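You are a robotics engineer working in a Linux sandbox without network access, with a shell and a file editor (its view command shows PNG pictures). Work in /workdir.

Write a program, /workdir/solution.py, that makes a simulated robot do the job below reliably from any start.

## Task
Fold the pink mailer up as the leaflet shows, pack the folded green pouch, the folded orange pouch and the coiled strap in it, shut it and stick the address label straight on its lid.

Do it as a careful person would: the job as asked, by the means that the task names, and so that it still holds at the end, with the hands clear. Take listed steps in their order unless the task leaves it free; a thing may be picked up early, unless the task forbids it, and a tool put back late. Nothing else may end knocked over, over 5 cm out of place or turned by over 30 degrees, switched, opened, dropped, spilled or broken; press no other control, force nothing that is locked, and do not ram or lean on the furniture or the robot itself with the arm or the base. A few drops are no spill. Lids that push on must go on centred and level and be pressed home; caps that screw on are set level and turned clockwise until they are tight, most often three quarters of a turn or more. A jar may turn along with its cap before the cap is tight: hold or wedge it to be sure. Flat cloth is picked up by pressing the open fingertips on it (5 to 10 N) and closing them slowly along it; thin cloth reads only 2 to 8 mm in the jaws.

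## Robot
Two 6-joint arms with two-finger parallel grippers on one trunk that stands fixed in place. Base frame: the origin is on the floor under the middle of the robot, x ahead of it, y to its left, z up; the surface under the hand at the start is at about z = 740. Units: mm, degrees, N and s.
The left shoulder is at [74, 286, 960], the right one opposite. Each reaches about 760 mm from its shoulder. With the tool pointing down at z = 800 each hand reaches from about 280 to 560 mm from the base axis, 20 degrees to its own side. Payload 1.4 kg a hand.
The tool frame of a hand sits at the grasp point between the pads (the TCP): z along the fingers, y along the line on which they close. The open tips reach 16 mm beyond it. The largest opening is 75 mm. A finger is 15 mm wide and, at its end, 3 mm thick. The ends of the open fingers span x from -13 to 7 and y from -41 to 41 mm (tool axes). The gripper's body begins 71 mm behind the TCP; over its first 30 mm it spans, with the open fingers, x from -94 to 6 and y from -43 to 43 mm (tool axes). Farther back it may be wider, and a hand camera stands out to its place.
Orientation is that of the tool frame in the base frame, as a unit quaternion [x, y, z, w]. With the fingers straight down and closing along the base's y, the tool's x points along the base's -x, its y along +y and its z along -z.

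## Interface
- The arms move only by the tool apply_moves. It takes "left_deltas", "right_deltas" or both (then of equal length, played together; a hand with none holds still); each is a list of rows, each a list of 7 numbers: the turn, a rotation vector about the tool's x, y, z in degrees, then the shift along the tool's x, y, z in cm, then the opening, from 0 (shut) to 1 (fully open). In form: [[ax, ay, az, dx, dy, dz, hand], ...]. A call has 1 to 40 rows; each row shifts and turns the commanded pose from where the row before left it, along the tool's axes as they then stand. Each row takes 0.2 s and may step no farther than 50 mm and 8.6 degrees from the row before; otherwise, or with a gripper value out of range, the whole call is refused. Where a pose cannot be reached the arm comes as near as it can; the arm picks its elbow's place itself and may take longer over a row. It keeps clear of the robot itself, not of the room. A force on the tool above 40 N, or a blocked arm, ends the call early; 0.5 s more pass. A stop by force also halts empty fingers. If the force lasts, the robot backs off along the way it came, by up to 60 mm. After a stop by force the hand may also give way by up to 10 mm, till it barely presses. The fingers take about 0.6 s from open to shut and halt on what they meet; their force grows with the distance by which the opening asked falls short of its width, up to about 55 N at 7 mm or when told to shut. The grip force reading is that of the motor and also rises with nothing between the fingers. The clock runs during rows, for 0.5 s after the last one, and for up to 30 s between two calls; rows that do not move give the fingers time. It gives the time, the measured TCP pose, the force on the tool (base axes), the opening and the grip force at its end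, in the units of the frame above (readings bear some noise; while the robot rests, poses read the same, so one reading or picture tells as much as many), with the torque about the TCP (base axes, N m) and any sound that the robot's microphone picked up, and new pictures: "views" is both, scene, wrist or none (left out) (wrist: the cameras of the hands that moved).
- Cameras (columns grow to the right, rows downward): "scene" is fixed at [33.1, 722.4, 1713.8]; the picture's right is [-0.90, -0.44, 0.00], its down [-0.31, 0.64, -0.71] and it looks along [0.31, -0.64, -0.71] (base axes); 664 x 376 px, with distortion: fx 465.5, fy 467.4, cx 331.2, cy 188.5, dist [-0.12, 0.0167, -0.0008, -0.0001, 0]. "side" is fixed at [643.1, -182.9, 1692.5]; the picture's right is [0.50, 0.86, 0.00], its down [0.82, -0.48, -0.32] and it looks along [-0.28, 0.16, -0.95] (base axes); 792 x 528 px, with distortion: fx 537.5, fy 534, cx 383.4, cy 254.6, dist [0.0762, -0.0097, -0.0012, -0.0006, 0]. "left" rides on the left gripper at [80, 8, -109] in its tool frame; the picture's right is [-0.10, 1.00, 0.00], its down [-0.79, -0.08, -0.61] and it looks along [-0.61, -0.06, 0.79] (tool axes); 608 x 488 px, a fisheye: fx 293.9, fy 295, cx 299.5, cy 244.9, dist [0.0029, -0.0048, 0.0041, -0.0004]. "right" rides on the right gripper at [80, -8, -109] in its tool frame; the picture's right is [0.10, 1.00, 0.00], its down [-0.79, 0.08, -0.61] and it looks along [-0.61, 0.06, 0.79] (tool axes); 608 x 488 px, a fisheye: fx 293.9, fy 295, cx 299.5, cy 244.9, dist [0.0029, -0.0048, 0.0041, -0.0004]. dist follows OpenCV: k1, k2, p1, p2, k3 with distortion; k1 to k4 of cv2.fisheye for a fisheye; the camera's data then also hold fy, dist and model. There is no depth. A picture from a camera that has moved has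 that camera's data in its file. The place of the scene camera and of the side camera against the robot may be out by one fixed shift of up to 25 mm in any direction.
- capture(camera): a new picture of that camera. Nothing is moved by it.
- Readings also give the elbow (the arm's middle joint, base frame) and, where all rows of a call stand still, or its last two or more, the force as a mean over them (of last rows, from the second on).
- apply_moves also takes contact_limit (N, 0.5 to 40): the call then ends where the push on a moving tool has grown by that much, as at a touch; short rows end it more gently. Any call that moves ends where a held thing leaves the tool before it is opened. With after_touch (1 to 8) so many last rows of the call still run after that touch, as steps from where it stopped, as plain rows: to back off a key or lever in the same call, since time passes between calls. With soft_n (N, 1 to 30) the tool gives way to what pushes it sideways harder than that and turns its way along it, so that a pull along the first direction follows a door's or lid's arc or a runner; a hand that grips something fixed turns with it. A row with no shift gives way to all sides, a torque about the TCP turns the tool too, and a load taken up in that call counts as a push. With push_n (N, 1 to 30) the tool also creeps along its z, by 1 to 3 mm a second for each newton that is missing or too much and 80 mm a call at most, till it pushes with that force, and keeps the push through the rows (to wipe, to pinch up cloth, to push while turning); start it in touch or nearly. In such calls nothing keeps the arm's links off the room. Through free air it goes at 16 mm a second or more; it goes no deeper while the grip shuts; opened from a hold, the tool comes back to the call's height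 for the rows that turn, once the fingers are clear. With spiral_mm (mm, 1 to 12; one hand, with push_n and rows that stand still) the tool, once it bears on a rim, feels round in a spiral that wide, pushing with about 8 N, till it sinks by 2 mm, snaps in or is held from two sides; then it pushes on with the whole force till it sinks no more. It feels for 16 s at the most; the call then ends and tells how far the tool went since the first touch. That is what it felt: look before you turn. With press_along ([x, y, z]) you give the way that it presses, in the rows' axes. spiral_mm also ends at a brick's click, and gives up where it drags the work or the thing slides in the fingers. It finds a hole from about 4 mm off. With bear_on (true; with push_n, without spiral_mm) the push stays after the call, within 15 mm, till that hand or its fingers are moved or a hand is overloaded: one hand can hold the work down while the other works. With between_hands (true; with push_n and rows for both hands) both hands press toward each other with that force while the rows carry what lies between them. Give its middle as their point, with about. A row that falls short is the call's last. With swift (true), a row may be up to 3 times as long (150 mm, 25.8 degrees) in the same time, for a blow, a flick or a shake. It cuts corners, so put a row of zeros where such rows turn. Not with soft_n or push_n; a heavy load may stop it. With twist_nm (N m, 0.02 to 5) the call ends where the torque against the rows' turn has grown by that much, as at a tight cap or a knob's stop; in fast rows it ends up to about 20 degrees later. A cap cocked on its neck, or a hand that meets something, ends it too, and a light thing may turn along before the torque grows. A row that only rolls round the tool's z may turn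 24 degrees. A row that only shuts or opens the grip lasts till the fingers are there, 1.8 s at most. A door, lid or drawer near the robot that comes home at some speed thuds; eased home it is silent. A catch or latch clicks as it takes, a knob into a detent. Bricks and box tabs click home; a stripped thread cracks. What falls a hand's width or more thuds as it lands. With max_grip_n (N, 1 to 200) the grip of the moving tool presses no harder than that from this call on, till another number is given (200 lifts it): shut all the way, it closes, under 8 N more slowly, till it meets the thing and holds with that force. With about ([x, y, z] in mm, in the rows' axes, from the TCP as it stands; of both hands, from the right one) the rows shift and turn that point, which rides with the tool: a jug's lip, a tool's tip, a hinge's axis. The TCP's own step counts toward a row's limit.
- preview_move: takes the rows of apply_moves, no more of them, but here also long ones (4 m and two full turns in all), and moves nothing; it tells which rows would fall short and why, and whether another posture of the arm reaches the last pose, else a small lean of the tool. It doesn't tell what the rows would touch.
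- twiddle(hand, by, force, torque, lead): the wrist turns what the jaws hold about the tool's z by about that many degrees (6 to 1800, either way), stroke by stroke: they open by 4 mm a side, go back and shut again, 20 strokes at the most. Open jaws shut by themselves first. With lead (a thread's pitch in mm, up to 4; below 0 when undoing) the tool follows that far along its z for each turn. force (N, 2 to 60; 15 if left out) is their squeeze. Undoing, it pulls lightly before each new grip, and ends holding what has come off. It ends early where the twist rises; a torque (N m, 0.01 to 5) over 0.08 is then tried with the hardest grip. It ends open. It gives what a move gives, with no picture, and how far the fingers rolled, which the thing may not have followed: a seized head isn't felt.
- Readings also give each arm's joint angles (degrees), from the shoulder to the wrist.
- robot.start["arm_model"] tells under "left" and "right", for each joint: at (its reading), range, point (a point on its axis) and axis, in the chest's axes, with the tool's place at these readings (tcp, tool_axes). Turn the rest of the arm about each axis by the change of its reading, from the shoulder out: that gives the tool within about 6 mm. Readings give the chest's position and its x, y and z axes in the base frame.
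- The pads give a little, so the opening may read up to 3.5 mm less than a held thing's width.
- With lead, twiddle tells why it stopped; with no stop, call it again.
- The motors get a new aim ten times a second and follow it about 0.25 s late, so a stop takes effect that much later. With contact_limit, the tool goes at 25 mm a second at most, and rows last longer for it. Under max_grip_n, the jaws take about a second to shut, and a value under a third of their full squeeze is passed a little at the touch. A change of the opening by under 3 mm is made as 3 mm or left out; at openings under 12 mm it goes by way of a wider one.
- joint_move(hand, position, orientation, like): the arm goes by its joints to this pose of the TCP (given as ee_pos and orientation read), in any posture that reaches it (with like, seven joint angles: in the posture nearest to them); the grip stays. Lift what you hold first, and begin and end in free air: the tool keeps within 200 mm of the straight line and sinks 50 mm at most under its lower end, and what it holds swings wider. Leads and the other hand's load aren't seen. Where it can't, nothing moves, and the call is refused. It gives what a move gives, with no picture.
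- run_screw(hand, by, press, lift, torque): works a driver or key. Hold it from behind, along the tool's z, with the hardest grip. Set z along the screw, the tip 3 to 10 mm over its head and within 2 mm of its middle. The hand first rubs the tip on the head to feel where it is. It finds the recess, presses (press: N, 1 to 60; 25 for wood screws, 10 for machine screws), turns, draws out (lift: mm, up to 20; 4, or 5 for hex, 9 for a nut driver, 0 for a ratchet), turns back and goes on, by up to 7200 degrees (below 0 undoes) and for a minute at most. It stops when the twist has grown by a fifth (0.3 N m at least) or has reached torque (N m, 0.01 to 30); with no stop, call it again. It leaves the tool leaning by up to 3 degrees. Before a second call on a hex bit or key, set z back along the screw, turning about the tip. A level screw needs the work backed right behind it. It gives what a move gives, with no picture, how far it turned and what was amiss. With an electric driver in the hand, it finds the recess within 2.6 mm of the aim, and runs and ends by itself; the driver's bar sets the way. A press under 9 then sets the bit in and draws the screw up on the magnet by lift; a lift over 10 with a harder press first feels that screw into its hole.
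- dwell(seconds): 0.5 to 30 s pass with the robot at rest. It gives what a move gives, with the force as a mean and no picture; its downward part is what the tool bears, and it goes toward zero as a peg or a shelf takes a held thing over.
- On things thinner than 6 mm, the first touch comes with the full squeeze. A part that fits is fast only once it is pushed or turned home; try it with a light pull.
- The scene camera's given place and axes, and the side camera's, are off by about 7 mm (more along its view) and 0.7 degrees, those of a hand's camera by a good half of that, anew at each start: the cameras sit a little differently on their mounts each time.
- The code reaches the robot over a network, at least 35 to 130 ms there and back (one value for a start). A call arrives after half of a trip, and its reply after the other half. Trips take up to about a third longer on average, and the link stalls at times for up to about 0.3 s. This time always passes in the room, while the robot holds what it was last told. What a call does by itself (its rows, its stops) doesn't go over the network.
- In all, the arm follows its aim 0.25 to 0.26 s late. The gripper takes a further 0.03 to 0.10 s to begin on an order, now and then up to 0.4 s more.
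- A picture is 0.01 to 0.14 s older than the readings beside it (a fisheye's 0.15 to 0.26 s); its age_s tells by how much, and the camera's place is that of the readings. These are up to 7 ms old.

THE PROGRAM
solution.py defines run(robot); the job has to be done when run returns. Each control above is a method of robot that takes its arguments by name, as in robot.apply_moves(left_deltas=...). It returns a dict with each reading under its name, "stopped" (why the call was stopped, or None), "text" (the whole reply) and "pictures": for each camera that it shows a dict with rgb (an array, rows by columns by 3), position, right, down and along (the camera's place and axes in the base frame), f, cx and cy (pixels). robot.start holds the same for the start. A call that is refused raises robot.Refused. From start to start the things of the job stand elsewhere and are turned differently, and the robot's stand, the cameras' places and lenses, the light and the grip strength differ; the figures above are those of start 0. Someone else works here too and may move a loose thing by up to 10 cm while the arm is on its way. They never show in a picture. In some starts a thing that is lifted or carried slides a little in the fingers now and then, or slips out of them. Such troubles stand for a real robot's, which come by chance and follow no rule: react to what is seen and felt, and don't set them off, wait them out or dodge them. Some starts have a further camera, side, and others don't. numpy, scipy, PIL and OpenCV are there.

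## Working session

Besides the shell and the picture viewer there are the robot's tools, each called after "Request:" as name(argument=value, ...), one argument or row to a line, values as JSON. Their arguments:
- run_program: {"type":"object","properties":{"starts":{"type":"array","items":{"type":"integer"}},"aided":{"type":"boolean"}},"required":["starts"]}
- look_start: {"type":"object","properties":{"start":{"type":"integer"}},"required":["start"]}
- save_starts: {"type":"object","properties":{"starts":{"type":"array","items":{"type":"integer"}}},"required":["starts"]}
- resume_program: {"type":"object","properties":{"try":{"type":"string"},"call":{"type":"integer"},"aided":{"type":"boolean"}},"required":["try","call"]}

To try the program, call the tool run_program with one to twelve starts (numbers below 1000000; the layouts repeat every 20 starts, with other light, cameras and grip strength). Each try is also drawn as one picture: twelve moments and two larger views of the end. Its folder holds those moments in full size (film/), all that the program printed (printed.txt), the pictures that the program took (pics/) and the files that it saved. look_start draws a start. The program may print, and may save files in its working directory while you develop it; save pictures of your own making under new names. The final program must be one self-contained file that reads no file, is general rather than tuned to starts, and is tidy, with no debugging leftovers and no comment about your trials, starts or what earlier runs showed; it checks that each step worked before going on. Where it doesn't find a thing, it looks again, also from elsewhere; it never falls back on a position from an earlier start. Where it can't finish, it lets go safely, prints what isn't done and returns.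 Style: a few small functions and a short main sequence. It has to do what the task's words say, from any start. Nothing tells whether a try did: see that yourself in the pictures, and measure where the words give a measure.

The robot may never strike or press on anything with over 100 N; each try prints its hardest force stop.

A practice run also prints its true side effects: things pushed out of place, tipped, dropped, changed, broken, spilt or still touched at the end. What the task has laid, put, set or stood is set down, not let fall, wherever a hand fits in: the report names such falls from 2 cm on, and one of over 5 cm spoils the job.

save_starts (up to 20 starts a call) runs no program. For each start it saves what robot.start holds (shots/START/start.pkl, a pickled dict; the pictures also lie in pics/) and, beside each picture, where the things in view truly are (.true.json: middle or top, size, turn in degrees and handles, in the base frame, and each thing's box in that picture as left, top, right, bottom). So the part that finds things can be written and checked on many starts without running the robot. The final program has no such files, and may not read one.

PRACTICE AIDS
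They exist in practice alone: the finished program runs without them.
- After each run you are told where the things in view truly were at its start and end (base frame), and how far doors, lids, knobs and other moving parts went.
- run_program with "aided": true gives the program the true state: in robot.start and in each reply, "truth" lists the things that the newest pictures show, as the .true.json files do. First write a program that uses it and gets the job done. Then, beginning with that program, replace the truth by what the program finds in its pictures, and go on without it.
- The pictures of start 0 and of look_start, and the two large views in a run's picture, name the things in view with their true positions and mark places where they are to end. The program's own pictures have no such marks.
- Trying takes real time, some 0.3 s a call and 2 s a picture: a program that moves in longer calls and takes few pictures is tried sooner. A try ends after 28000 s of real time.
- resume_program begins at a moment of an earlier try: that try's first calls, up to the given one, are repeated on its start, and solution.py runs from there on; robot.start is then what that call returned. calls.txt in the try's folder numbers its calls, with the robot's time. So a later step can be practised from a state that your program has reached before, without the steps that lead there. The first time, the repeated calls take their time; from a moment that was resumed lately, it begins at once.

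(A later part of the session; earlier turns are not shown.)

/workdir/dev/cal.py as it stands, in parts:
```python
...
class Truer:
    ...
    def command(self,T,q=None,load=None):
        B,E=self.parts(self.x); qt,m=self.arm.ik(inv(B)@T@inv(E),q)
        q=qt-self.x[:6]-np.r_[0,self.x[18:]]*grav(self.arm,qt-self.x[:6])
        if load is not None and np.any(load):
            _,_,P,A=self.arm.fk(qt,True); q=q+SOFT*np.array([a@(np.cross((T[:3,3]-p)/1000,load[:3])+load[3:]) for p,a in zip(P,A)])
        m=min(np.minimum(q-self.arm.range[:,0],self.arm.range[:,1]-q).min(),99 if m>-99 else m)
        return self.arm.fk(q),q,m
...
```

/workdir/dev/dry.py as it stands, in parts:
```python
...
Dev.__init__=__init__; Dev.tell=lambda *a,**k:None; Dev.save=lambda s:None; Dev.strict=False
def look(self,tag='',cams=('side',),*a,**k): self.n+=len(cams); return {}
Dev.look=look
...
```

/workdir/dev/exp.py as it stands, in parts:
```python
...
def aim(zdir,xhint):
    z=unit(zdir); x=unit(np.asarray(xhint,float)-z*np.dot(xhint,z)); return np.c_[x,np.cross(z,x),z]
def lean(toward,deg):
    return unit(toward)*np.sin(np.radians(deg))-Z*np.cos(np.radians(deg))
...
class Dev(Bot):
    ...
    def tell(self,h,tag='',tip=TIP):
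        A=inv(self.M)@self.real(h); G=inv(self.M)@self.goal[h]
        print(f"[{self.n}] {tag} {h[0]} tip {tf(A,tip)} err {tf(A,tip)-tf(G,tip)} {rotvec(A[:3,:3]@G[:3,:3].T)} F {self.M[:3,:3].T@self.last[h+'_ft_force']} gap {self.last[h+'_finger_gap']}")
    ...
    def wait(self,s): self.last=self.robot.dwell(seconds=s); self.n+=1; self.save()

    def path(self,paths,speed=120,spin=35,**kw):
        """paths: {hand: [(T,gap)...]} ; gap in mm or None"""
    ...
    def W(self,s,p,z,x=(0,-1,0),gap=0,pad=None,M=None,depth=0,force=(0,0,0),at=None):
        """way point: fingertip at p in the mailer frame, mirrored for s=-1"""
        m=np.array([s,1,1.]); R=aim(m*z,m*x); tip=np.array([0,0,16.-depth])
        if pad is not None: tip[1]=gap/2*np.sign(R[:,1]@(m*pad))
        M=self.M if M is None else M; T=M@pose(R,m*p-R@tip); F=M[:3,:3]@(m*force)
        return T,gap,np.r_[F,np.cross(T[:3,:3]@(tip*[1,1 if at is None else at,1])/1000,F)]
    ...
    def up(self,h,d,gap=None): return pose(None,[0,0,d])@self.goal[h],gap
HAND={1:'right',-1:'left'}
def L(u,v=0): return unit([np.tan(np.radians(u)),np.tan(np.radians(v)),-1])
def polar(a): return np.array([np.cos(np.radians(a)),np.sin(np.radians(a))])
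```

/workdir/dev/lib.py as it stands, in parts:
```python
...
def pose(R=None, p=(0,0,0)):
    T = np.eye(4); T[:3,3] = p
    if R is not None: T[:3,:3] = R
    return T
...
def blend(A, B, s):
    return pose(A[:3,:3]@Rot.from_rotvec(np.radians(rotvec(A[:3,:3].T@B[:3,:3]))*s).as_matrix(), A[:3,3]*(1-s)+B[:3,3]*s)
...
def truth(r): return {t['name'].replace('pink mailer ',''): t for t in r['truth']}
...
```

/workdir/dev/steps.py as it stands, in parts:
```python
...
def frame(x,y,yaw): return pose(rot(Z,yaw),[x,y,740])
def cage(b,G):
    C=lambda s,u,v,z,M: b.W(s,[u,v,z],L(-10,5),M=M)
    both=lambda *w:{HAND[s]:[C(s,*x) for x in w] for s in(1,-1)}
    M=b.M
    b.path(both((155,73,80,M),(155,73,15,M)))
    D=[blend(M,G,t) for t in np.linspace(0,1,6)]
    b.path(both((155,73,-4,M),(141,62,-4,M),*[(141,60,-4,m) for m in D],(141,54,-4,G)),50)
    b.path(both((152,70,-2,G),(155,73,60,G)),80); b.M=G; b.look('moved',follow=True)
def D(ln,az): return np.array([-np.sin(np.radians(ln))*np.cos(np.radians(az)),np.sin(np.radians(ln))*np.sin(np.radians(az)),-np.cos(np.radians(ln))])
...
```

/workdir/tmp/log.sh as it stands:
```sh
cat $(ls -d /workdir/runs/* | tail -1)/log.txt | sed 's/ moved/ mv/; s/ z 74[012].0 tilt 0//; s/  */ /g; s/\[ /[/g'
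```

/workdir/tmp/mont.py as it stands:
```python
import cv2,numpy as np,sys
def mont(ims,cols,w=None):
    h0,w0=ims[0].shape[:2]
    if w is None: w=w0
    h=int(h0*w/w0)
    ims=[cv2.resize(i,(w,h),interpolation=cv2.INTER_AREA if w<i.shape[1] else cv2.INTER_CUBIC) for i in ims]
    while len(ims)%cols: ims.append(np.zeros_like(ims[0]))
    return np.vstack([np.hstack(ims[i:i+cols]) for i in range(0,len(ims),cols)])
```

View /workdir/tmp/o.png

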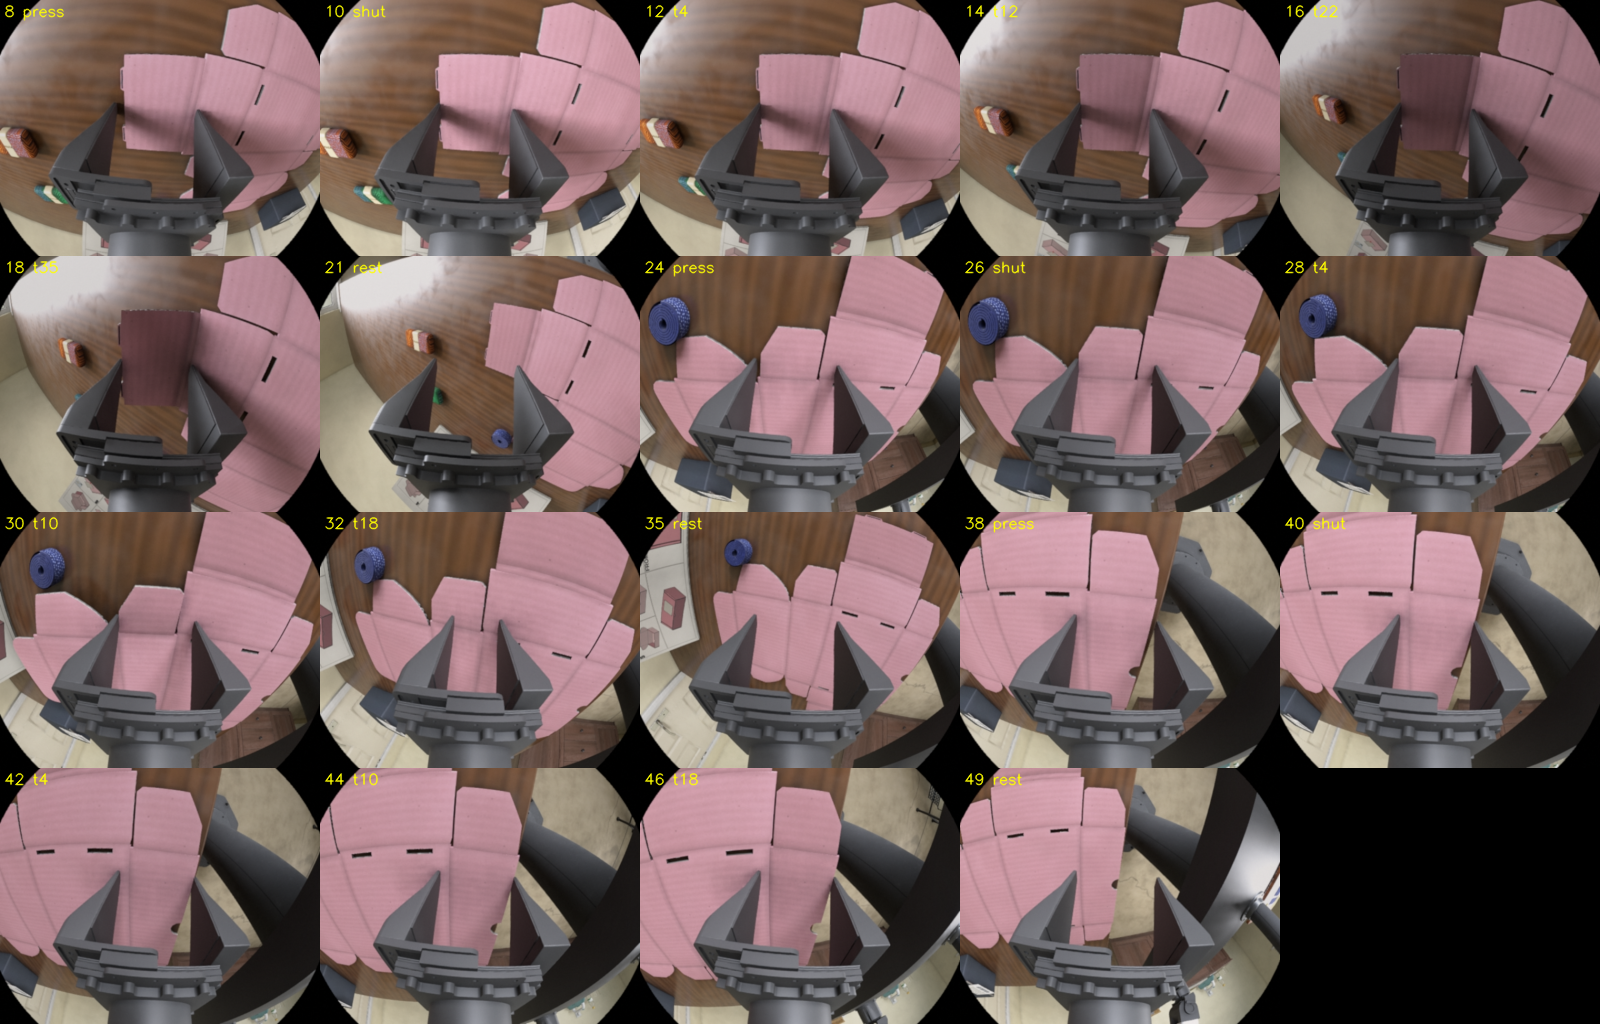

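```bash
cd /workdir
cat >> dev/steps.py <<'E'
# ---- v4 primitives
def hold(b,s,u=170,v=0,F=20,ln=20,fw=0,x=(0,-1,0),z=2.7):
    h=HAND[s]; H=lambda dz,f=0:b.W(s,[u,v,z+dz],L(-ln,fw),x=x,force=(0,0,-f))
    b.path({h:[H(70),H(12)]}); b.path({h:[H(0),H(0,F)]},30); b.tell(h,'hold')
def unhold(b,s,d=70):
    h=HAND[s]; b.path({h:[(b.goal[h],None),b.up(h,d)]})
def curl(b,s,p,d,x,tilt,F=22,side=0):
    h=HAND[s]; d=np.array(d,float)
    def C(z,t,g,f=0): return b.W(s,[*p,z],rot(d,side)@(-Z*polar(t)[0]+d*polar(t)[1]),x=x,gap=g,pad=-d,force=(0,0,-f))
    b.path({h:[C(70,-3,75),C(12,-3,75)]}); b.path({h:[C(2.7,-4,75),C(2.7,-4,75,F)]},30)
    T,g,w=C(2.7,-4,67,F); b.path({h:[(T,50,w)]*6},max_grip_n=8); b.tell(h,'shut')
    g=b.last[h+'_finger_gap']
    b.path({h:[(T,50,w) for T,_,w in (C(2.7,t,g,F) for t in np.linspace(-4,tilt,6))]},spin=10); b.tell(h,'tilt')
def uncurl(b,s):
    h=HAND[s]; b.path({h:[(b.goal[h],75,b.load[h])]*3+[(b.goal[h],75),b.up(h,50)]},max_grip_n=200)
def back_wall(b):
    def P(a,u,r,ln,az,f=0,off=0):
        v,z=np.array([56.6,1.4])+r*polar(a)+off*polar(a-90); return b.W(-1,[u,v,z],D(ln,az),force=np.r_[0,f*polar(a+90)])
    b.path({'left':[P(25,170,160,45,30),P(8,125,195,60,30)]})
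    curl(b,1,(110,49),Y,(1,0,0),5); b.look('curl',('right',))
    b.path({'left':[P(2,100,198,62,30),P(2,45,198,62,30)]},60); b.tell('left'); uncurl(b,1); b.look('under',('left',))
    hold(b,1,175,-10,ln=25)
    b.path({'left':[P(a,45,198-max(0,a-60)/3,62,30-a/3.2,min(a/15,1.2),min(a/10,5)) for a in np.arange(5,96,5)]+[P(105,10,175,55,0,1.3,5),P(120,-20,150,48,0,1.5,5),P(141,-20,140,45,0,1.8,5)]},100); b.tell('left'); b.look('over',('left',))
    b.wait(7); b.look('over',('left',))
    b.path({'left':[P(120,-20,140,45,0,.5,5),P(100,0,140,48,10,0,5),P(80,30,140,50,10,0,5),P(62,60,140,50,15,0,5),P(62,200,140,45,15,0,5)]},100); b.look('rest',('left','side'),True)
def cage_front(b,G):
    C=lambda s,u,v,z,M,f=(0,0,0): b.W(s,[u,v,z],L(-10,0),x=(1,0,0),M=M,force=f)
    both=lambda *w:{HAND[s]:[C(s,*x) for x in w] for s in(1,-1)}
    M=b.M
    b.path(both((163,-72,80,M),(163,-72,15,M)))
    b.path(both((163,-72,0,M,(0,0,-2)),*[(150,-60,0,blend(M,G,t),(-1.5,1,-2)) for t in np.linspace(0,1,6)]),50)
    b.path(both((160,-70,2,G),(163,-72,60,G)),80); b.M=G; b.look('moved',follow=True)
def front_wall(b):
    hold(b,-1,170,0)
    curl(b,1,(55,-47),-Y,(1,0,0),24); b.look('curl',('right',)); b.wait(3); uncurl(b,1); b.look('rest',('right',))
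    def P(a,r,n=0,f=0,ln=30,depth=0):
        v,z=np.array([56.6,1.4])+r*polar(a)+1.4*polar(a-90); F=f*polar(a+90)-n*polar(a)
        return b.W(1,[40,-v,z],L(0,ln),x=(1,0,0),gap=45,pad=-Y,depth=depth,force=(0,-F[0],F[1]))
    b.path({'right':[P(30,85,depth=9),P(9,72,depth=9)]}); b.path({'right':[P(9,60,depth=9),P(9,60,4,0,depth=9)]},25); b.tell('right'); b.look('pad',('right',))
    for A in((12,20,30),(40,50,60),(70,80,90,100,110,120,130,136)):
        b.path({'right':[P(a,60,np.interp(a,(20,55),(4,0)),min(3.8,(a-8)/4),depth=9) if a<=60 else P(a,51,0,4.5,ln=30-(a-60)/8) for a in A]},30); b.tell('right'); b.look(f'a{A[-1]}',('right',))
    b.wait(7); b.look('held',('right',))
    b.path({'right':[P(a,51,0,f,ln=25) for a,f in((120,2),(100,0),(80,0),(62,0))]+[P(62,90)]},60); b.look('rest',('right','side'),True)
E
cat > solution.py <<'E'
import sys; sys.path.insert(0,'/workdir/dev')
from steps import *
def run(robot):
    b=Dev(robot)
    cage(b,frame(365,20,-90))
    back_wall(b); unhold(b,1)
    b.path({'left':[b.W(-1,[260,0,170],L(-20))]})
    cage_front(b,frame(395,0,-90))
    front_wall(b)
E
python dev/dry.py 1
```

```text
dry done 52
```

Request:
run_program(
  starts=[1],
  aided=true,
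)

```text
start 1: the program ran to its end; ended at 115 s after 52 calls; force stops 0; side effects: post box left inner is still touched; picture: runs/031_start1/film.png
truly, at the start (base frame, mm): pink mailer middle [390.0, 30.0, 741.0], turned -79.0 degrees; folded green pouch middle [590.0, -368.0, 749.0], turned -75.0 degrees; pink mailer inside top [394.0, 31.0, 743.0], turned -79.0 degrees; folded orange pouch middle [447.0, -394.0, 749.0], turned 95.0 degrees; coiled strap middle [584.0, -140.0, 749.0], turned -96.0 degrees; address label middle [617.0, 230.0, 815.0], turned -74.0 degrees; pink mailer left inner wall middle [353.0, 220.0, 741.0], turned to 0.0 degrees (shut 90.0, open 0.0); pink mailer left wall top middle [359.0, 188.0, 741.0], turned to 0.0 degrees (shut 90.0, open 0.0); pink mailer left outer wall middle [366.0, 154.0, 741.0], turned to -0.0 degrees (shut 90.0, open 0.0); pink mailer left front ear middle [283.0, 129.0, 741.0], turned to -0.0 degrees (shut 90.0, open 0.0); pink mailer left back ear middle [452.0, 162.0, 741.0], turned to 0.0 degrees (shut 90.0, open 0.0); pink mailer left lid wing middle [539.0, 168.0, 741.0], turned to 0.0 degrees (shut 90.0, open 0.0)
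truly, at the end (base frame, mm): pink mailer middle [440.0, 23.0, 742.0], turned -75.0 degrees; folded green pouch middle [590.0, -368.0, 749.0], turned -75.0 degrees; pink mailer inside top [444.0, 24.0, 743.0], turned -75.0 degrees; folded orange pouch middle [447.0, -394.0, 749.0], turned 95.0 degrees; coiled strap middle [589.0, -143.0, 749.0], turned -98.0 degrees; address label middle [638.0, 166.0, 814.0], turned -44.0 degrees; pink mailer left wall top middle [397.0, 177.0, 741.0], turned to -0.3 degrees (shut 90.0, open 0.0); pink mailer left inner wall middle [388.0, 209.0, 741.0], turned to 0.4 degrees (shut 90.0, open 0.0); pink mailer left outer wall middle [406.0, 144.0, 742.0], turned to -0.1 degrees (shut 90.0, open 0.0); pink mailer left front ear middle [327.0, 113.0, 748.0], turned to 0.0 degrees (shut 90.0, open 0.0); pink mailer left back ear middle [491.0, 159.0, 742.0], turned to 1.4 degrees (shut 90.0, open 0.0); pink mailer front wall middle [357.0, 0.0, 748.0], turned to 13.1 degrees (shut 90.0, open 0.0); pink mailer right front ear middle [390.0, -113.0, 748.0], turned to -0.2 degrees (shut 90.0, open 0.0); pink mailer left lid wing middle [578.0, 172.0, 742.0], turned to 1.1 degrees (shut 90.0, open 0.0); pink mailer back wall middle [524.0, 46.0, 742.0], turned to -0.1 degrees (shut 90.0, open 0.0); pink mailer right outer wall middle [474.0, -99.0, 742.0], turned to 0.1 degrees (shut 90.0, open 0.0)
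truly, parts that move: pink mailer left inner wall turns from 90 (shut) to 0 (open) degrees: 0 at the start, 0 to 4.3 on the way, 0.4 at the end; pink mailer left wall top turns from 90 (shut) to 0 (open) degrees: 0 at the start, -0.3 to 4 on the way, -0.3 at the end; pink mailer left outer wall turns from 90 (shut) to 0 (open) degrees: -0 at the start, -0.1 to 2.6 on the way, -0.1 at the end; pink mailer left front ear turns from 90 (shut) to 0 (open) degrees: -0 at the start, -0 to -0 on the way, 0 at the end; pink mailer left back ear turns from 90 (shut) to 0 (open) degrees: 0 at the start, 0 to 1.4 on the way, 1.4 at the end; pink mailer left lid wing turns from 90 (shut) to 0 (open) degrees: 0 at the start, 0 to 1.1 on the way, 1.1 at the end; pink mailer right back ear turns from 90 (shut) to 0 (open) degrees: 0 at the start, 0 to 6.8 on the way, 0.3 at the end; pink mailer right wall top turns from 90 (shut) to 0 (open) degrees: 0 at the start, -0.2 to 0.1 on the way, -0.2 at the end
```

```bash
cd /workdir; sh tmp/log.sh | cut -c1-200; python tmp/show.py last all 0-9999 5 320
```

```text
[4] mv t=11.2 moved [-6. -2.] 1 | 
[8] shut r tip [110. 86.9 -3.6] err [-0. 4.5 -4. ] [1.3 -0.9 0.1] F [-1. 0.8 22.2] gap 60.7
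[9] tilt r tip [108.4 83.2 0.9] err [-1.6 4. -4.4] [0.5 0.5 0.4] F [-0.9 1.9 21.8] gap 59.6
[10] curl t=24.1 mv [1. 2.] 0 | bwall=8 Rbear=6
[11] l tip [-54.6 274.2 59.7] err [-9.6 19.7 51.3] [4.3 -2.7 0.6] F [-5.2 -9.3 13.2] gap 0.0
[13] under t=30.0 mv [1. 1.] 0 | 
[15] hold r tip [177.6 -10.5 -1.3] err [2.6 -0.5 -4. ] [-0.2 -1.2 0.1] F [-0.2 2.9 19.4] gap 0.0
[16] l tip [16.4 -59.6 86.5] err [-3.6 -10.5 -6.9] [-1.9 1.3 -0.5] F [-1.2 -0.3 -0.4] gap 0.0
[17] over t=42.8 mv [1. 1.] 0 | 
[19] over t=50.4 mv [1. 1.] 0 | 
[22] rest t=54.9 mv [1. 1.] 0 | 
[28] mv t=67.4 moved [-18. -13.] -2 | 
[30] hold l tip [-173.1 0.5 0.4] err [-3.1 0.5 -2.3] [0.3 0.6 -0.4] F [0.2 -2.9 23.8] gap 0.0
[33] shut r tip [55.3 -88.3 -3.6] err [0.3 -7.8 -4. ] [-2.5 0.5 0.3] F [-0.9 1.2 23.1] gap 69.2
[34] tilt r tip [54.9 -78.6 12. ] err [-0.1 -0. -4.8] [0.7 -0.6 0.1] F [-0.7 -1.3 21.3] gap 67.0
[35] curl t=84.8 mv [0. -1.] 0 | fwall=29
[38] rest t=92.1 mv [0. -1.] 0 | fwall=12
[40] r tip [40.2 -89.1 14.8] err [0.2 3. 1.9] [0.8 -0.2 -0. ] F [1.7 -3.1 0.9] gap 45.1
[41] pad t=96.4 mv [0. 0.] 0 | fwall=12
[42] r tip [42.3 -79.6 36.5] err [2.3 5.7 2.8] [1.7 -0.8 -0.2] F [-1.7 -2.7 -2.6] gap 45.1
[43] a30 t=98.0 mv [-0.2 7. ] 2 z 753.0 tilt 5 | fwall=18 Linn=2 Lout=1 Ltop=2
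[44] r tip [45.6 -63.2 55.2] err [5.6 0.6 -0.9] [0.2 -1.7 -0.1] F [0.4 -3.3 -0.9] gap 45.1
[45] a60 t=99.9 mv [-2.7 19.9] 6 z 769.0 tilt 11 | fwall=20 Linn=4 Lout=3 Ltop=4
[46] r tip [64.2 -14.8 32.7] err [24.2 -15. -13. ] [-3.5 -4.7 -0.5] F [3.8 -5.5 -0.3] gap 45.5
[47] a136 t=103.6 mv [-7. 57.8] 17 z 753.0 tilt 5 | fwall=21 Lbear=1 Linn=2 Lout=2 Ltop=1
[49] held t=111.3 mv [-7. 57.8] 17 z 753.0 tilt 5 | fwall=21 Lbear=1 Linn=2 Lout=2 Ltop=1
[52] rest t=114.4 mv [-7. 57.8] 17 | fwall=13 Lbear=1 Lwing=1
/workdir/runs/031_start1 17
```

View /workdir/tmp/o.png

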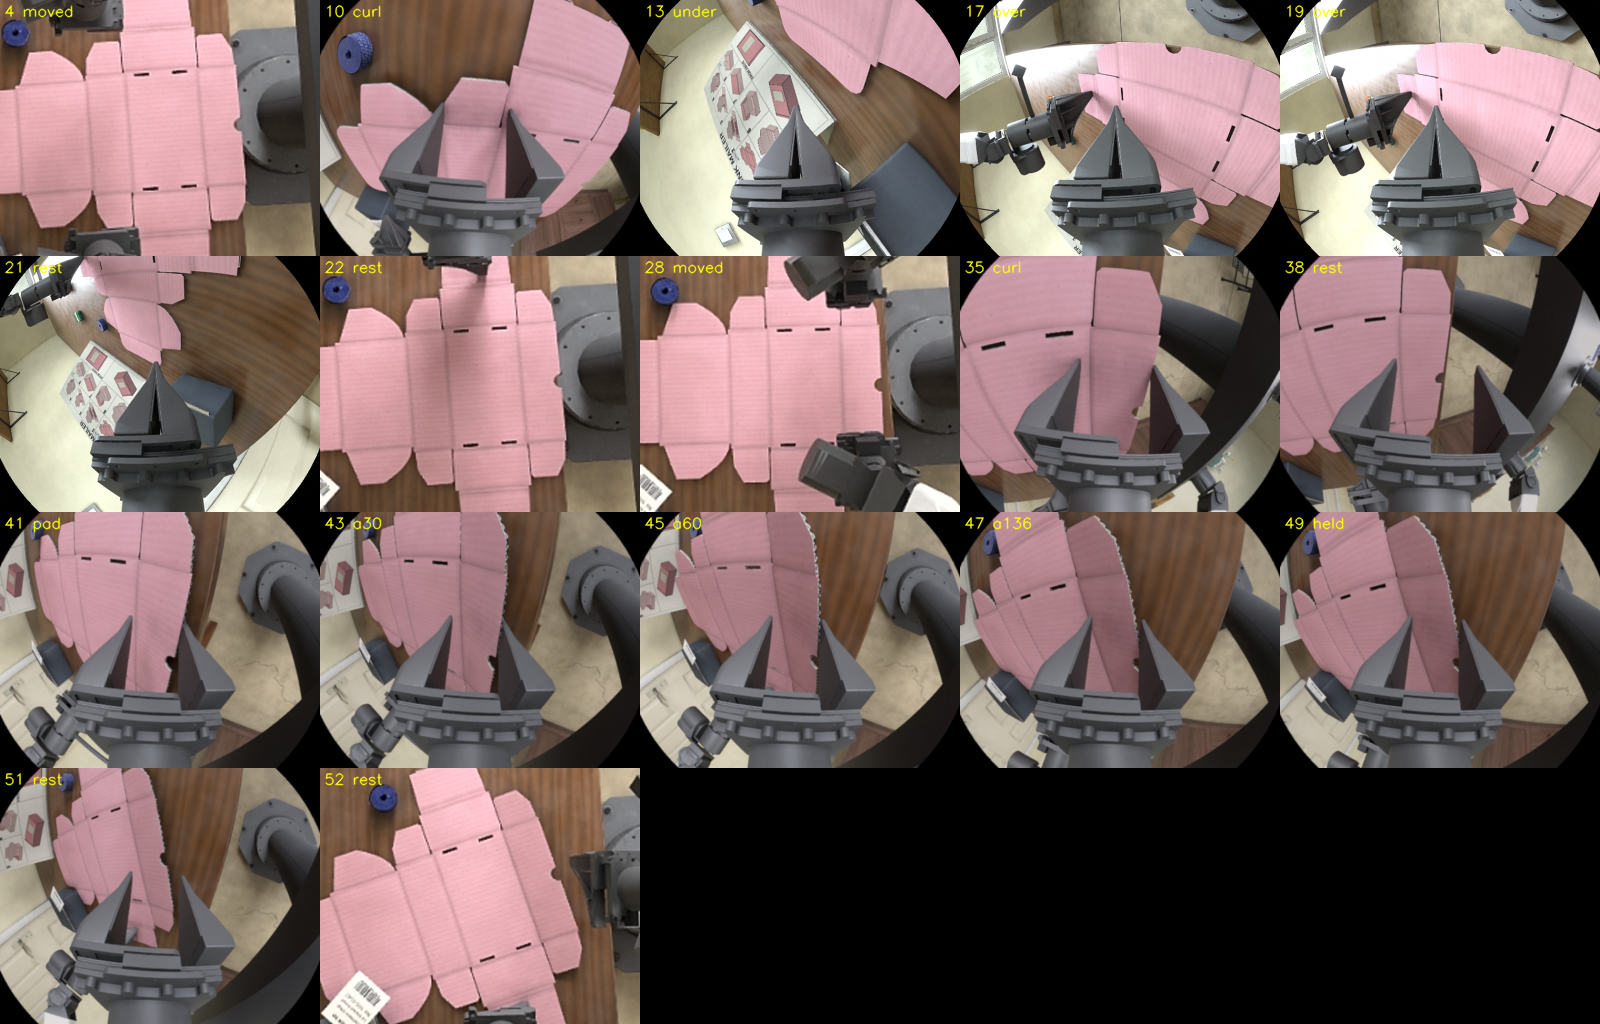

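```bash
cd /workdir
python - <<'E'
s=open('dev/steps.py').read()
s=s[:s.index('def curl(b,s,p,d')]
s+='''def curl(b,s,p,d,x,tilt,span,F=22,side=0):
    h=HAND[s]; d=np.array(d,float)
    def C(z,t,g,f=0): return b.W(s,[*p,z],rot(d,side)@(-Z*polar(t)[0]+d*polar(t)[1]),x=x,gap=g,pad=-d,force=(0,0,-f))
    b.path({h:[C(70,-3,75),C(12,-3,75)]}); b.path({h:[C(2.7,-3.3,75),C(2.7,-3.3,75,F)]},30)
    T,g,w=C(2.7,-3.3,67,F); b.path({h:[(T,span,w)]*6},max_grip_n=8); b.tell(h,'shut')
    g=b.last[h+'_finger_gap']
    b.path({h:[(T,span,w) for T,_,w in (C(2.7,t,g,F) for t in np.linspace(-3,tilt,6))]},spin=10); b.tell(h,'tilt')
def uncurl(b,s):
    h=HAND[s]; b.path({h:[(b.goal[h],75,b.load[h])]*3+[(b.goal[h],75),b.up(h,50)]},max_grip_n=200)
def margin(b,h,T): return b.tr[h].command(T)[2] if True else 0
def carry(b,name,to,yaw):
    t=b.look('item',('side',))[name]; c=np.array(t['centre']); h='right'
    for ln in range(0,46,5):
        az=np.degrees(np.arctan2(c[1]+300,c[0]-60)); R=rot(Z,az)@aim(lean(X,ln),-X); T=pose(R,[c[0],c[1],745+ln/8]-R@[0,0,14])
        if min(margin(b,h,T),margin(b,h,pose(None,[0,0,60])@T))>6: break
    G=pose(rot(Z,yaw-az),[*to,0])@pose(None,[-c[0],-c[1],0])@T; U=lambda T,z:pose(None,[0,0,z])@T
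    b.path({h:[(U(T,70),75)]}); b.path({h:[(T,75)]},60); b.path({h:[(T,0)]*6},max_grip_n=20); b.tell(h,'grasp')
    b.path({h:[(U(T,30),0),(U(G,30),0),(G,0)]}); b.path({h:[(G,75)]*3+[(U(G,100),75)]},max_grip_n=200)
def back_wall(b):
    def P(a,u,r,ln,az,f=0,off=0):
        v,z=np.array([56.6,1.4])+r*polar(a)+off*polar(a-90); return b.W(1,[u,v,z],D(ln,az),force=np.r_[0,f*polar(a+90)])
    b.path({'right':[P(25,170,160,45,30),P(8,125,195,60,30)]})
    curl(b,-1,(110,48),Y,(1,0,0),5,60); b.look('curl',('left',))
    b.path({'right':[P(2,100,198,62,30),P(2,45,198,62,30)]},60); b.tell('right'); uncurl(b,-1); b.look('under',('right',))
    hold(b,-1,50,-35,F=20,ln=25,x=(1,0,0))
    up=lambda A:[P(a,45,198-max(0,a-60)/3,62,30-a/3.2,min(a/15,1.2),min(a/10,5)) for a in A]
    b.path({'right':up(np.arange(5,81,5))},100); b.tell('right'); b.look('up',('right',)); b.wait(2)
    b.path({'right':[w[:2] for w in up(np.arange(75,24,-10))]},100); unhold(b,-1); b.look('low',('right',),True)
    hold(b,-1,152,-15,ln=30)
    b.path({'right':up(np.arange(30,96,5))+[P(105,10,175,55,0,1.3,5),P(120,-20,150,48,0,1.5,5),P(141,-20,140,45,0,1.8,5)]},100); b.tell('right'); b.look('over',('right',))
    b.wait(7); b.look('over',('right',))
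    b.path({'right':[P(120,-20,140,45,0,.5,5),P(100,0,140,48,10,0,5),P(80,30,140,50,10,0,5),P(62,60,140,50,15,0,5),P(62,200,140,45,15,0,5)]},100); b.look('rest',('right','side'),True)
def cage_front(b,G):
    C=lambda s,u,v,z,M,f=(0,0,0): b.W(s,[u,v,z],L(-10,0),x=(1,0,0),M=M,force=f)
    both=lambda *w:{HAND[s]:[C(s,*x) for x in w] for s in(1,-1)}
    M=b.M
    b.path(both((163,-72,80,M),(163,-72,15,M)))
    b.path(both((163,-72,0,M,(0,0,-2)),*[(148,-60,0,blend(M,G,t),(-2,2,-2)) for t in np.linspace(0,1,6)]),50)
    b.path(both((160,-70,2,G),(163,-72,60,G)),80); b.M=G; b.look('moved',follow=True)
def front_wall(b):
    curl(b,1,(55,-47),-Y,(1,0,0),24,61); b.look('curl',('right',)); b.wait(3); uncurl(b,1); b.look('rest',('right',),True)
    def P(a,r,n=0,f=0,ln=30,depth=0):
        v,z=np.array([56.6,1.4])+r*polar(a)+1.4*polar(a-90); F=f*polar(a+90)-n*polar(a)
        return b.W(1,[65,-v,z],L(-np.interp(a,(10,90),(5,30)),ln),x=(1,0,0),gap=np.interp(a,(60,100),(45,25)),pad=-Y,depth=depth,force=(0,-F[0],F[1]))
    b.path({'right':[P(45,100,depth=9),P(30,85,depth=9),P(9,72,depth=9)]}); hold(b,-1,50,8,F=25,ln=35,x=(1,0,0))
    b.path({'right':[P(9,60,depth=9),P(9,60,4,0,depth=9)]},25); b.tell('right'); b.look('pad',('right',))
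    for A in((12,20,30),(40,50,60),(70,80,90,100,110,120,130,136)):
        b.path({'right':[P(a,60,np.interp(a,(20,55),(4,0)),min(3.8,(a-8)/4),depth=9) if a<=60 else P(a,51,0,4.5,ln=30-(a-60)/8) for a in A]},30); b.tell('right'); b.look(f'a{A[-1]}',('right',))
    b.wait(7); b.look('held',('right',))
    b.path({'right':[P(a,51,0,f,ln=25) for a,f in((120,2),(100,0),(80,0),(62,0))]+[P(62,90)]},60); b.look('rest',('right','side'),True)
'''
open('dev/steps.py','w').write(s)
s=open('dev/dry.py').read()
s=s.replace("self.n+=len(cams); return {}","self.n+=len(cams); return truth(st)")
open('dev/dry.py','w').write(s)
E
cat > solution.py <<'E'
import sys; sys.path.insert(0,'/workdir/dev')
from steps import *
def run(robot):
    b=Dev(robot)
    carry(b,'coiled strap',(480,-490),-20)
    cage(b,frame(365,0,-90))
    back_wall(b); unhold(b,-1)
    b.path({'right':[b.W(1,[260,0,170],L(-20))]})
    cage_front(b,frame(395,0,-90))
    front_wall(b)
E
python dev/dry.py 1
```

```text
dry done 66
```

Request:
run_program(
  starts=[1],
  aided=true,
)

```text
start 1: the program ran to its end; ended at 144 s after 66 calls; force stops 1, the hardest at 40 N; side effects: post box is still touched; picture: runs/032_start1/film.png
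truly, at the start (base frame, mm): pink mailer middle [390.0, 30.0, 741.0], turned -79.0 degrees; folded green pouch middle [590.0, -368.0, 749.0], turned -75.0 degrees; pink mailer inside top [394.0, 31.0, 743.0], turned -79.0 degrees; folded orange pouch middle [447.0, -394.0, 749.0], turned 95.0 degrees; coiled strap middle [584.0, -140.0, 749.0], turned -96.0 degrees; address label middle [617.0, 230.0, 815.0], turned -74.0 degrees; pink mailer left inner wall middle [353.0, 220.0, 741.0], turned to 0.0 degrees (shut 90.0, open 0.0); pink mailer left wall top middle [359.0, 188.0, 741.0], turned to 0.0 degrees (shut 90.0, open 0.0); pink mailer left outer wall middle [366.0, 154.0, 741.0], turned to -0.0 degrees (shut 90.0, open 0.0); pink mailer left front ear middle [283.0, 129.0, 741.0], turned to -0.0 degrees (shut 90.0, open 0.0); pink mailer left back ear middle [452.0, 162.0, 741.0], turned to 0.0 degrees (shut 90.0, open 0.0); pink mailer left lid wing middle [539.0, 168.0, 741.0], turned to 0.0 degrees (shut 90.0, open 0.0)
truly, at the end (base frame, mm): pink mailer middle [405.0, 12.0, 741.0], turned -80.0 degrees; folded green pouch middle [590.0, -368.0, 749.0], turned -75.0 degrees; pink mailer inside top [409.0, 12.0, 743.0], turned -80.0 degrees; folded orange pouch middle [447.0, -394.0, 749.0], turned 95.0 degrees; coiled strap middle [484.0, -491.0, 749.0], turned -134.0 degrees; address label middle [617.0, 230.0, 815.0], turned -74.0 degrees; pink mailer left outer wall middle [384.0, 136.0, 741.0], turned to 0.0 degrees (shut 90.0, open 0.0); pink mailer left back ear middle [449.0, 138.0, 769.0], turned to -1.2 degrees (shut 90.0, open 0.0); pink mailer back wall middle [469.0, 23.0, 771.0], turned to 74.4 degrees (shut 90.0, open 0.0);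 pink mailer left front ear middle [324.0, 117.0, 770.0], turned to -0.5 degrees (shut 90.0, open 0.0); pink mailer front wall middle [344.0, 1.0, 771.0], turned to 78.9 degrees (shut 90.0, open 0.0); pink mailer right front ear middle [364.0, -115.0, 770.0], turned to -0.5 degrees (shut 90.0, open 0.0); pink mailer left wall top middle [378.0, 170.0, 742.0], turned to 0.9 degrees (shut 90.0, open 0.0); pink mailer left lid wing middle [473.0, 132.0, 854.0], turned to 0.0 degrees (shut 90.0, open 0.0); pink mailer left inner wall middle [373.0, 203.0, 742.0], turned to -0.0 degrees (shut 90.0, open 0.0); pink mailer lid middle [491.0, 26.0, 853.0], turned to 0.7 degrees (shut 90.0, open 0.0)
truly, parts that move: pink mailer left inner wall turns from 90 (shut) to 0 (open) degrees: 0 at the start, 0 to 0 on the way, -0 at the end; pink mailer left wall top turns from 90 (shut) to 0 (open) degrees: 0 at the start, 0 to 1 on the way, 0.9 at the end; pink mailer left outer wall turns from 90 (shut) to 0 (open) degrees: -0 at the start, -0.1 to 0.7 on the way, 0 at the end; pink mailer left front ear turns from 90 (shut) to 0 (open) degrees: -0 at the start, -0.5 to 1.4 on the way, -0.5 at the end; pink mailer left back ear turns from 90 (shut) to 0 (open) degrees: 0 at the start, -2.9 to 7.7 on the way, -1.2 at the end; pink mailer left lid wing turns from 90 (shut) to 0 (open) degrees: 0 at the start, 0 to 0 on the way, 0 at the end; pink mailer right lid wing turns from 90 (shut) to 0 (open) degrees: 0 at the start, 0 to 0 on the way, 0 at the end; pink mailer right back ear turns from 90 (shut) to 0 (open) degrees: 0 at the start, -1.2 to 0.2 on the way, -1.2 at the end
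```

```bash
cd /workdir; sh tmp/log.sh | cut -c1-200; python tmp/show.py last all 0-9999 6 266
```

```text
[1] item t=0.0 mv [0. 0.] 0 | 
[4] grasp r tip [204. 158.5 6.6] err [0.2 -0. 1.7] [-0. 0.1 -0.2] F [-0.5 0.4 -0.1] gap 38.5
[10] mv t=27.8 moved [-4. -3.] 1 | 
[14] shut l tip [-110.4 84.4 -1.1] err [-0.4 2.9 -1.9] [1. 0.6 0.4] F [-0.9 -2.9 22.2] gap 65.1
[15] tilt l tip [-109.1 82.4 3.9] err [0.9 2. -1.6] [0.4 -0.2 0.2] F [1.6 1.3 24.4] gap 64.8
[16] curl t=40.7 mv [-1. 2.] 0 | bwall=8 Lbear=7
[17] r tip [58.6 260.1 7. ] err [13.6 5.6 -1.3] [-0. -0.6 -1.5] F [3.1 -1.2 1.3] gap 0.0
[19] under t=46.6 mv [-4. -1.9] 2 z 744.0 tilt 1 | bwall=3 Lbear=1 Lout=1 lid=2
[21] hold l tip [-56.2 -35.9 2.1] err [-6.2 -0.9 -0.6] [0.2 1.2 0.3] F [-0.8 -0.6 22.4] gap 0.0
[22] r tip [52.3 101.1 182.6] err [7.3 6.3 -6.4] [-0.1 -1.3 -1.3] F [1.6 4.3 -0.8] gap 0.0
[23] up t=55.3 mv [-8. 0.1] 5 | bwall=74 fwall=1 Lbear=1 Lfear=1 lid=11
[27] low t=63.4 mv [-8. 0.1] 5 | bwall=34 fwall=1 Lbear=1 Lfear=1 lid=1
[29] hold l tip [-156.6 -16.3 -0.3] err [-4.6 -1.3 -3. ] [0. 1.4 -0.1] F [-1.6 -0.3 22.3] gap 0.0
[30] r tip [-19.4 -50.1 90.4] err [0.6 -1.1 -3. ] [-1.3 0.1 0.2] F [0.2 0.4 2.3] gap 0.0
[31] over t=75.3 mv [0. 0.] 0 | bwall=136 fwall=1 Lbear=-2 Lfear=1 Ltop=1 lid=10
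[33] over t=83.0 mv [0. 0.] 0 | bwall=137 fwall=1 Lbear=-3 Lfear=1 Ltop=1 lid=10
[36] rest t=87.5 mv [0. 0.] 0 | fwall=1 Lbear=-1 Lfear=1 Ltop=1 Rbear=-1
[42] mv t=100.5 moved [-13. 1.] 5 | Lbear=-1 Lfear=1 Ltop=1
[45] shut r tip [56.2 -87.3 -3.4] err [1.2 -6.9 -4.2] [-1.9 0.2 0.1] F [0.2 -0.1 23.5] gap 68.1
 .. 46 ['stops so far: 1, the hardest at 40 N', 'stopped in row 15 (right hand): the force on the tool passed its limit at 40 N (the readings are from after the stop); the commanded pose is now the me
 !! stopped in row 15 (right hand): the force on the tool passed its limit at 40 N (the readings are from after the stop); the commanded pose is now the measured one
[46] tilt r tip [58.2 -83.1 14.5] err [0. 0. 0.] [0. 0. 0.] F [-0.8 1.8 -0.2] gap 62.9
[47] curl t=110.6 mv [0. 0.] 0 | bwall=75 fwall=5 Lbear=-1 Lfear=1 Ltop=1
 .. 49 ['stops so far: 1, the hardest at 40 N']
[50] rest t=116.5 mv [0.2 2. ] 1 | bwall=75 fwall=5 Lbear=-1 Lfear=1 Ltop=1
 .. 51 ['stops so far: 1, the hardest at 40 N']
 .. 52 ['stops so far: 1, the hardest at 40 N']
 .. 53 ['stops so far: 1, the hardest at 40 N']
[53] hold l tip [-54.6 1.3 -2.5] err [-4.6 -6.7 -5.2] [-0.8 1.2 0. ] F [-1.2 -2.6 28.4] gap 0.0
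 .. 54 ['stops so far: 1, the hardest at 40 N']
[54] r tip [63.7 -90.1 12.4] err [-0.6 2. -0.5] [0.8 0.7 -0. ] F [2.1 -6.6 6.4] gap 45.1
[55] pad t=126.4 mv [0.1 1. ] 0 | bwall=75 fwall=8 Lbear=-1 Lfear=1 Ltop=1
 .. 56 ['stops so far: 1, the hardest at 40 N']
[56] r tip [63.9 -85. 25.1] err [0.5 0.4 -8.6] [-0.3 0.5 0. ] F [-1.8 -2.8 -3.5] gap 45.5
[57] a30 t=128.1 mv [0.1 1. ] 1 | bwall=75 fwall=20 Lbear=-1 Lfear=1 Ltop=1
 .. 58 ['stops so far: 1, the hardest at 40 N']
[58] r tip [65.5 -69.9 44.4] err [3.3 -5.8 -12.1] [-1.5 -0.2 0. ] F [0.8 -4.1 -3.1] gap 45.5
[59] a60 t=130.0 mv [1.4 3.9] 2 | bwall=75 fwall=41 Lbear=-1 Lfear=1 Ltop=1
 .. 60 ['stops so far: 1, the hardest at 40 N']
[60] r tip [62.4 -1.7 41.2] err [-2.6 7.4 -1. ] [1.8 1.5 -0.1] F [1.3 -4.3 3.3] gap 25.2
[61] a136 t=133.7 mv [1.7 6.9] 4 | bwall=74 fwall=134 Lbear=-1 Ltop=1 Rbear=-1
[63] held t=141.4 mv [1.7 6.9] 4 | bwall=74 fwall=134 Lbear=-1 Ltop=1 Rbear=-1
 .. 64 ['stops so far: 1, the hardest at 40 N']
[66] rest t=144.3 mv [1.7 6.9] 4 | bwall=74 fwall=79 Lbear=-1 Ltop=1 lid=1
/workdir/runs/032_start1 20
```

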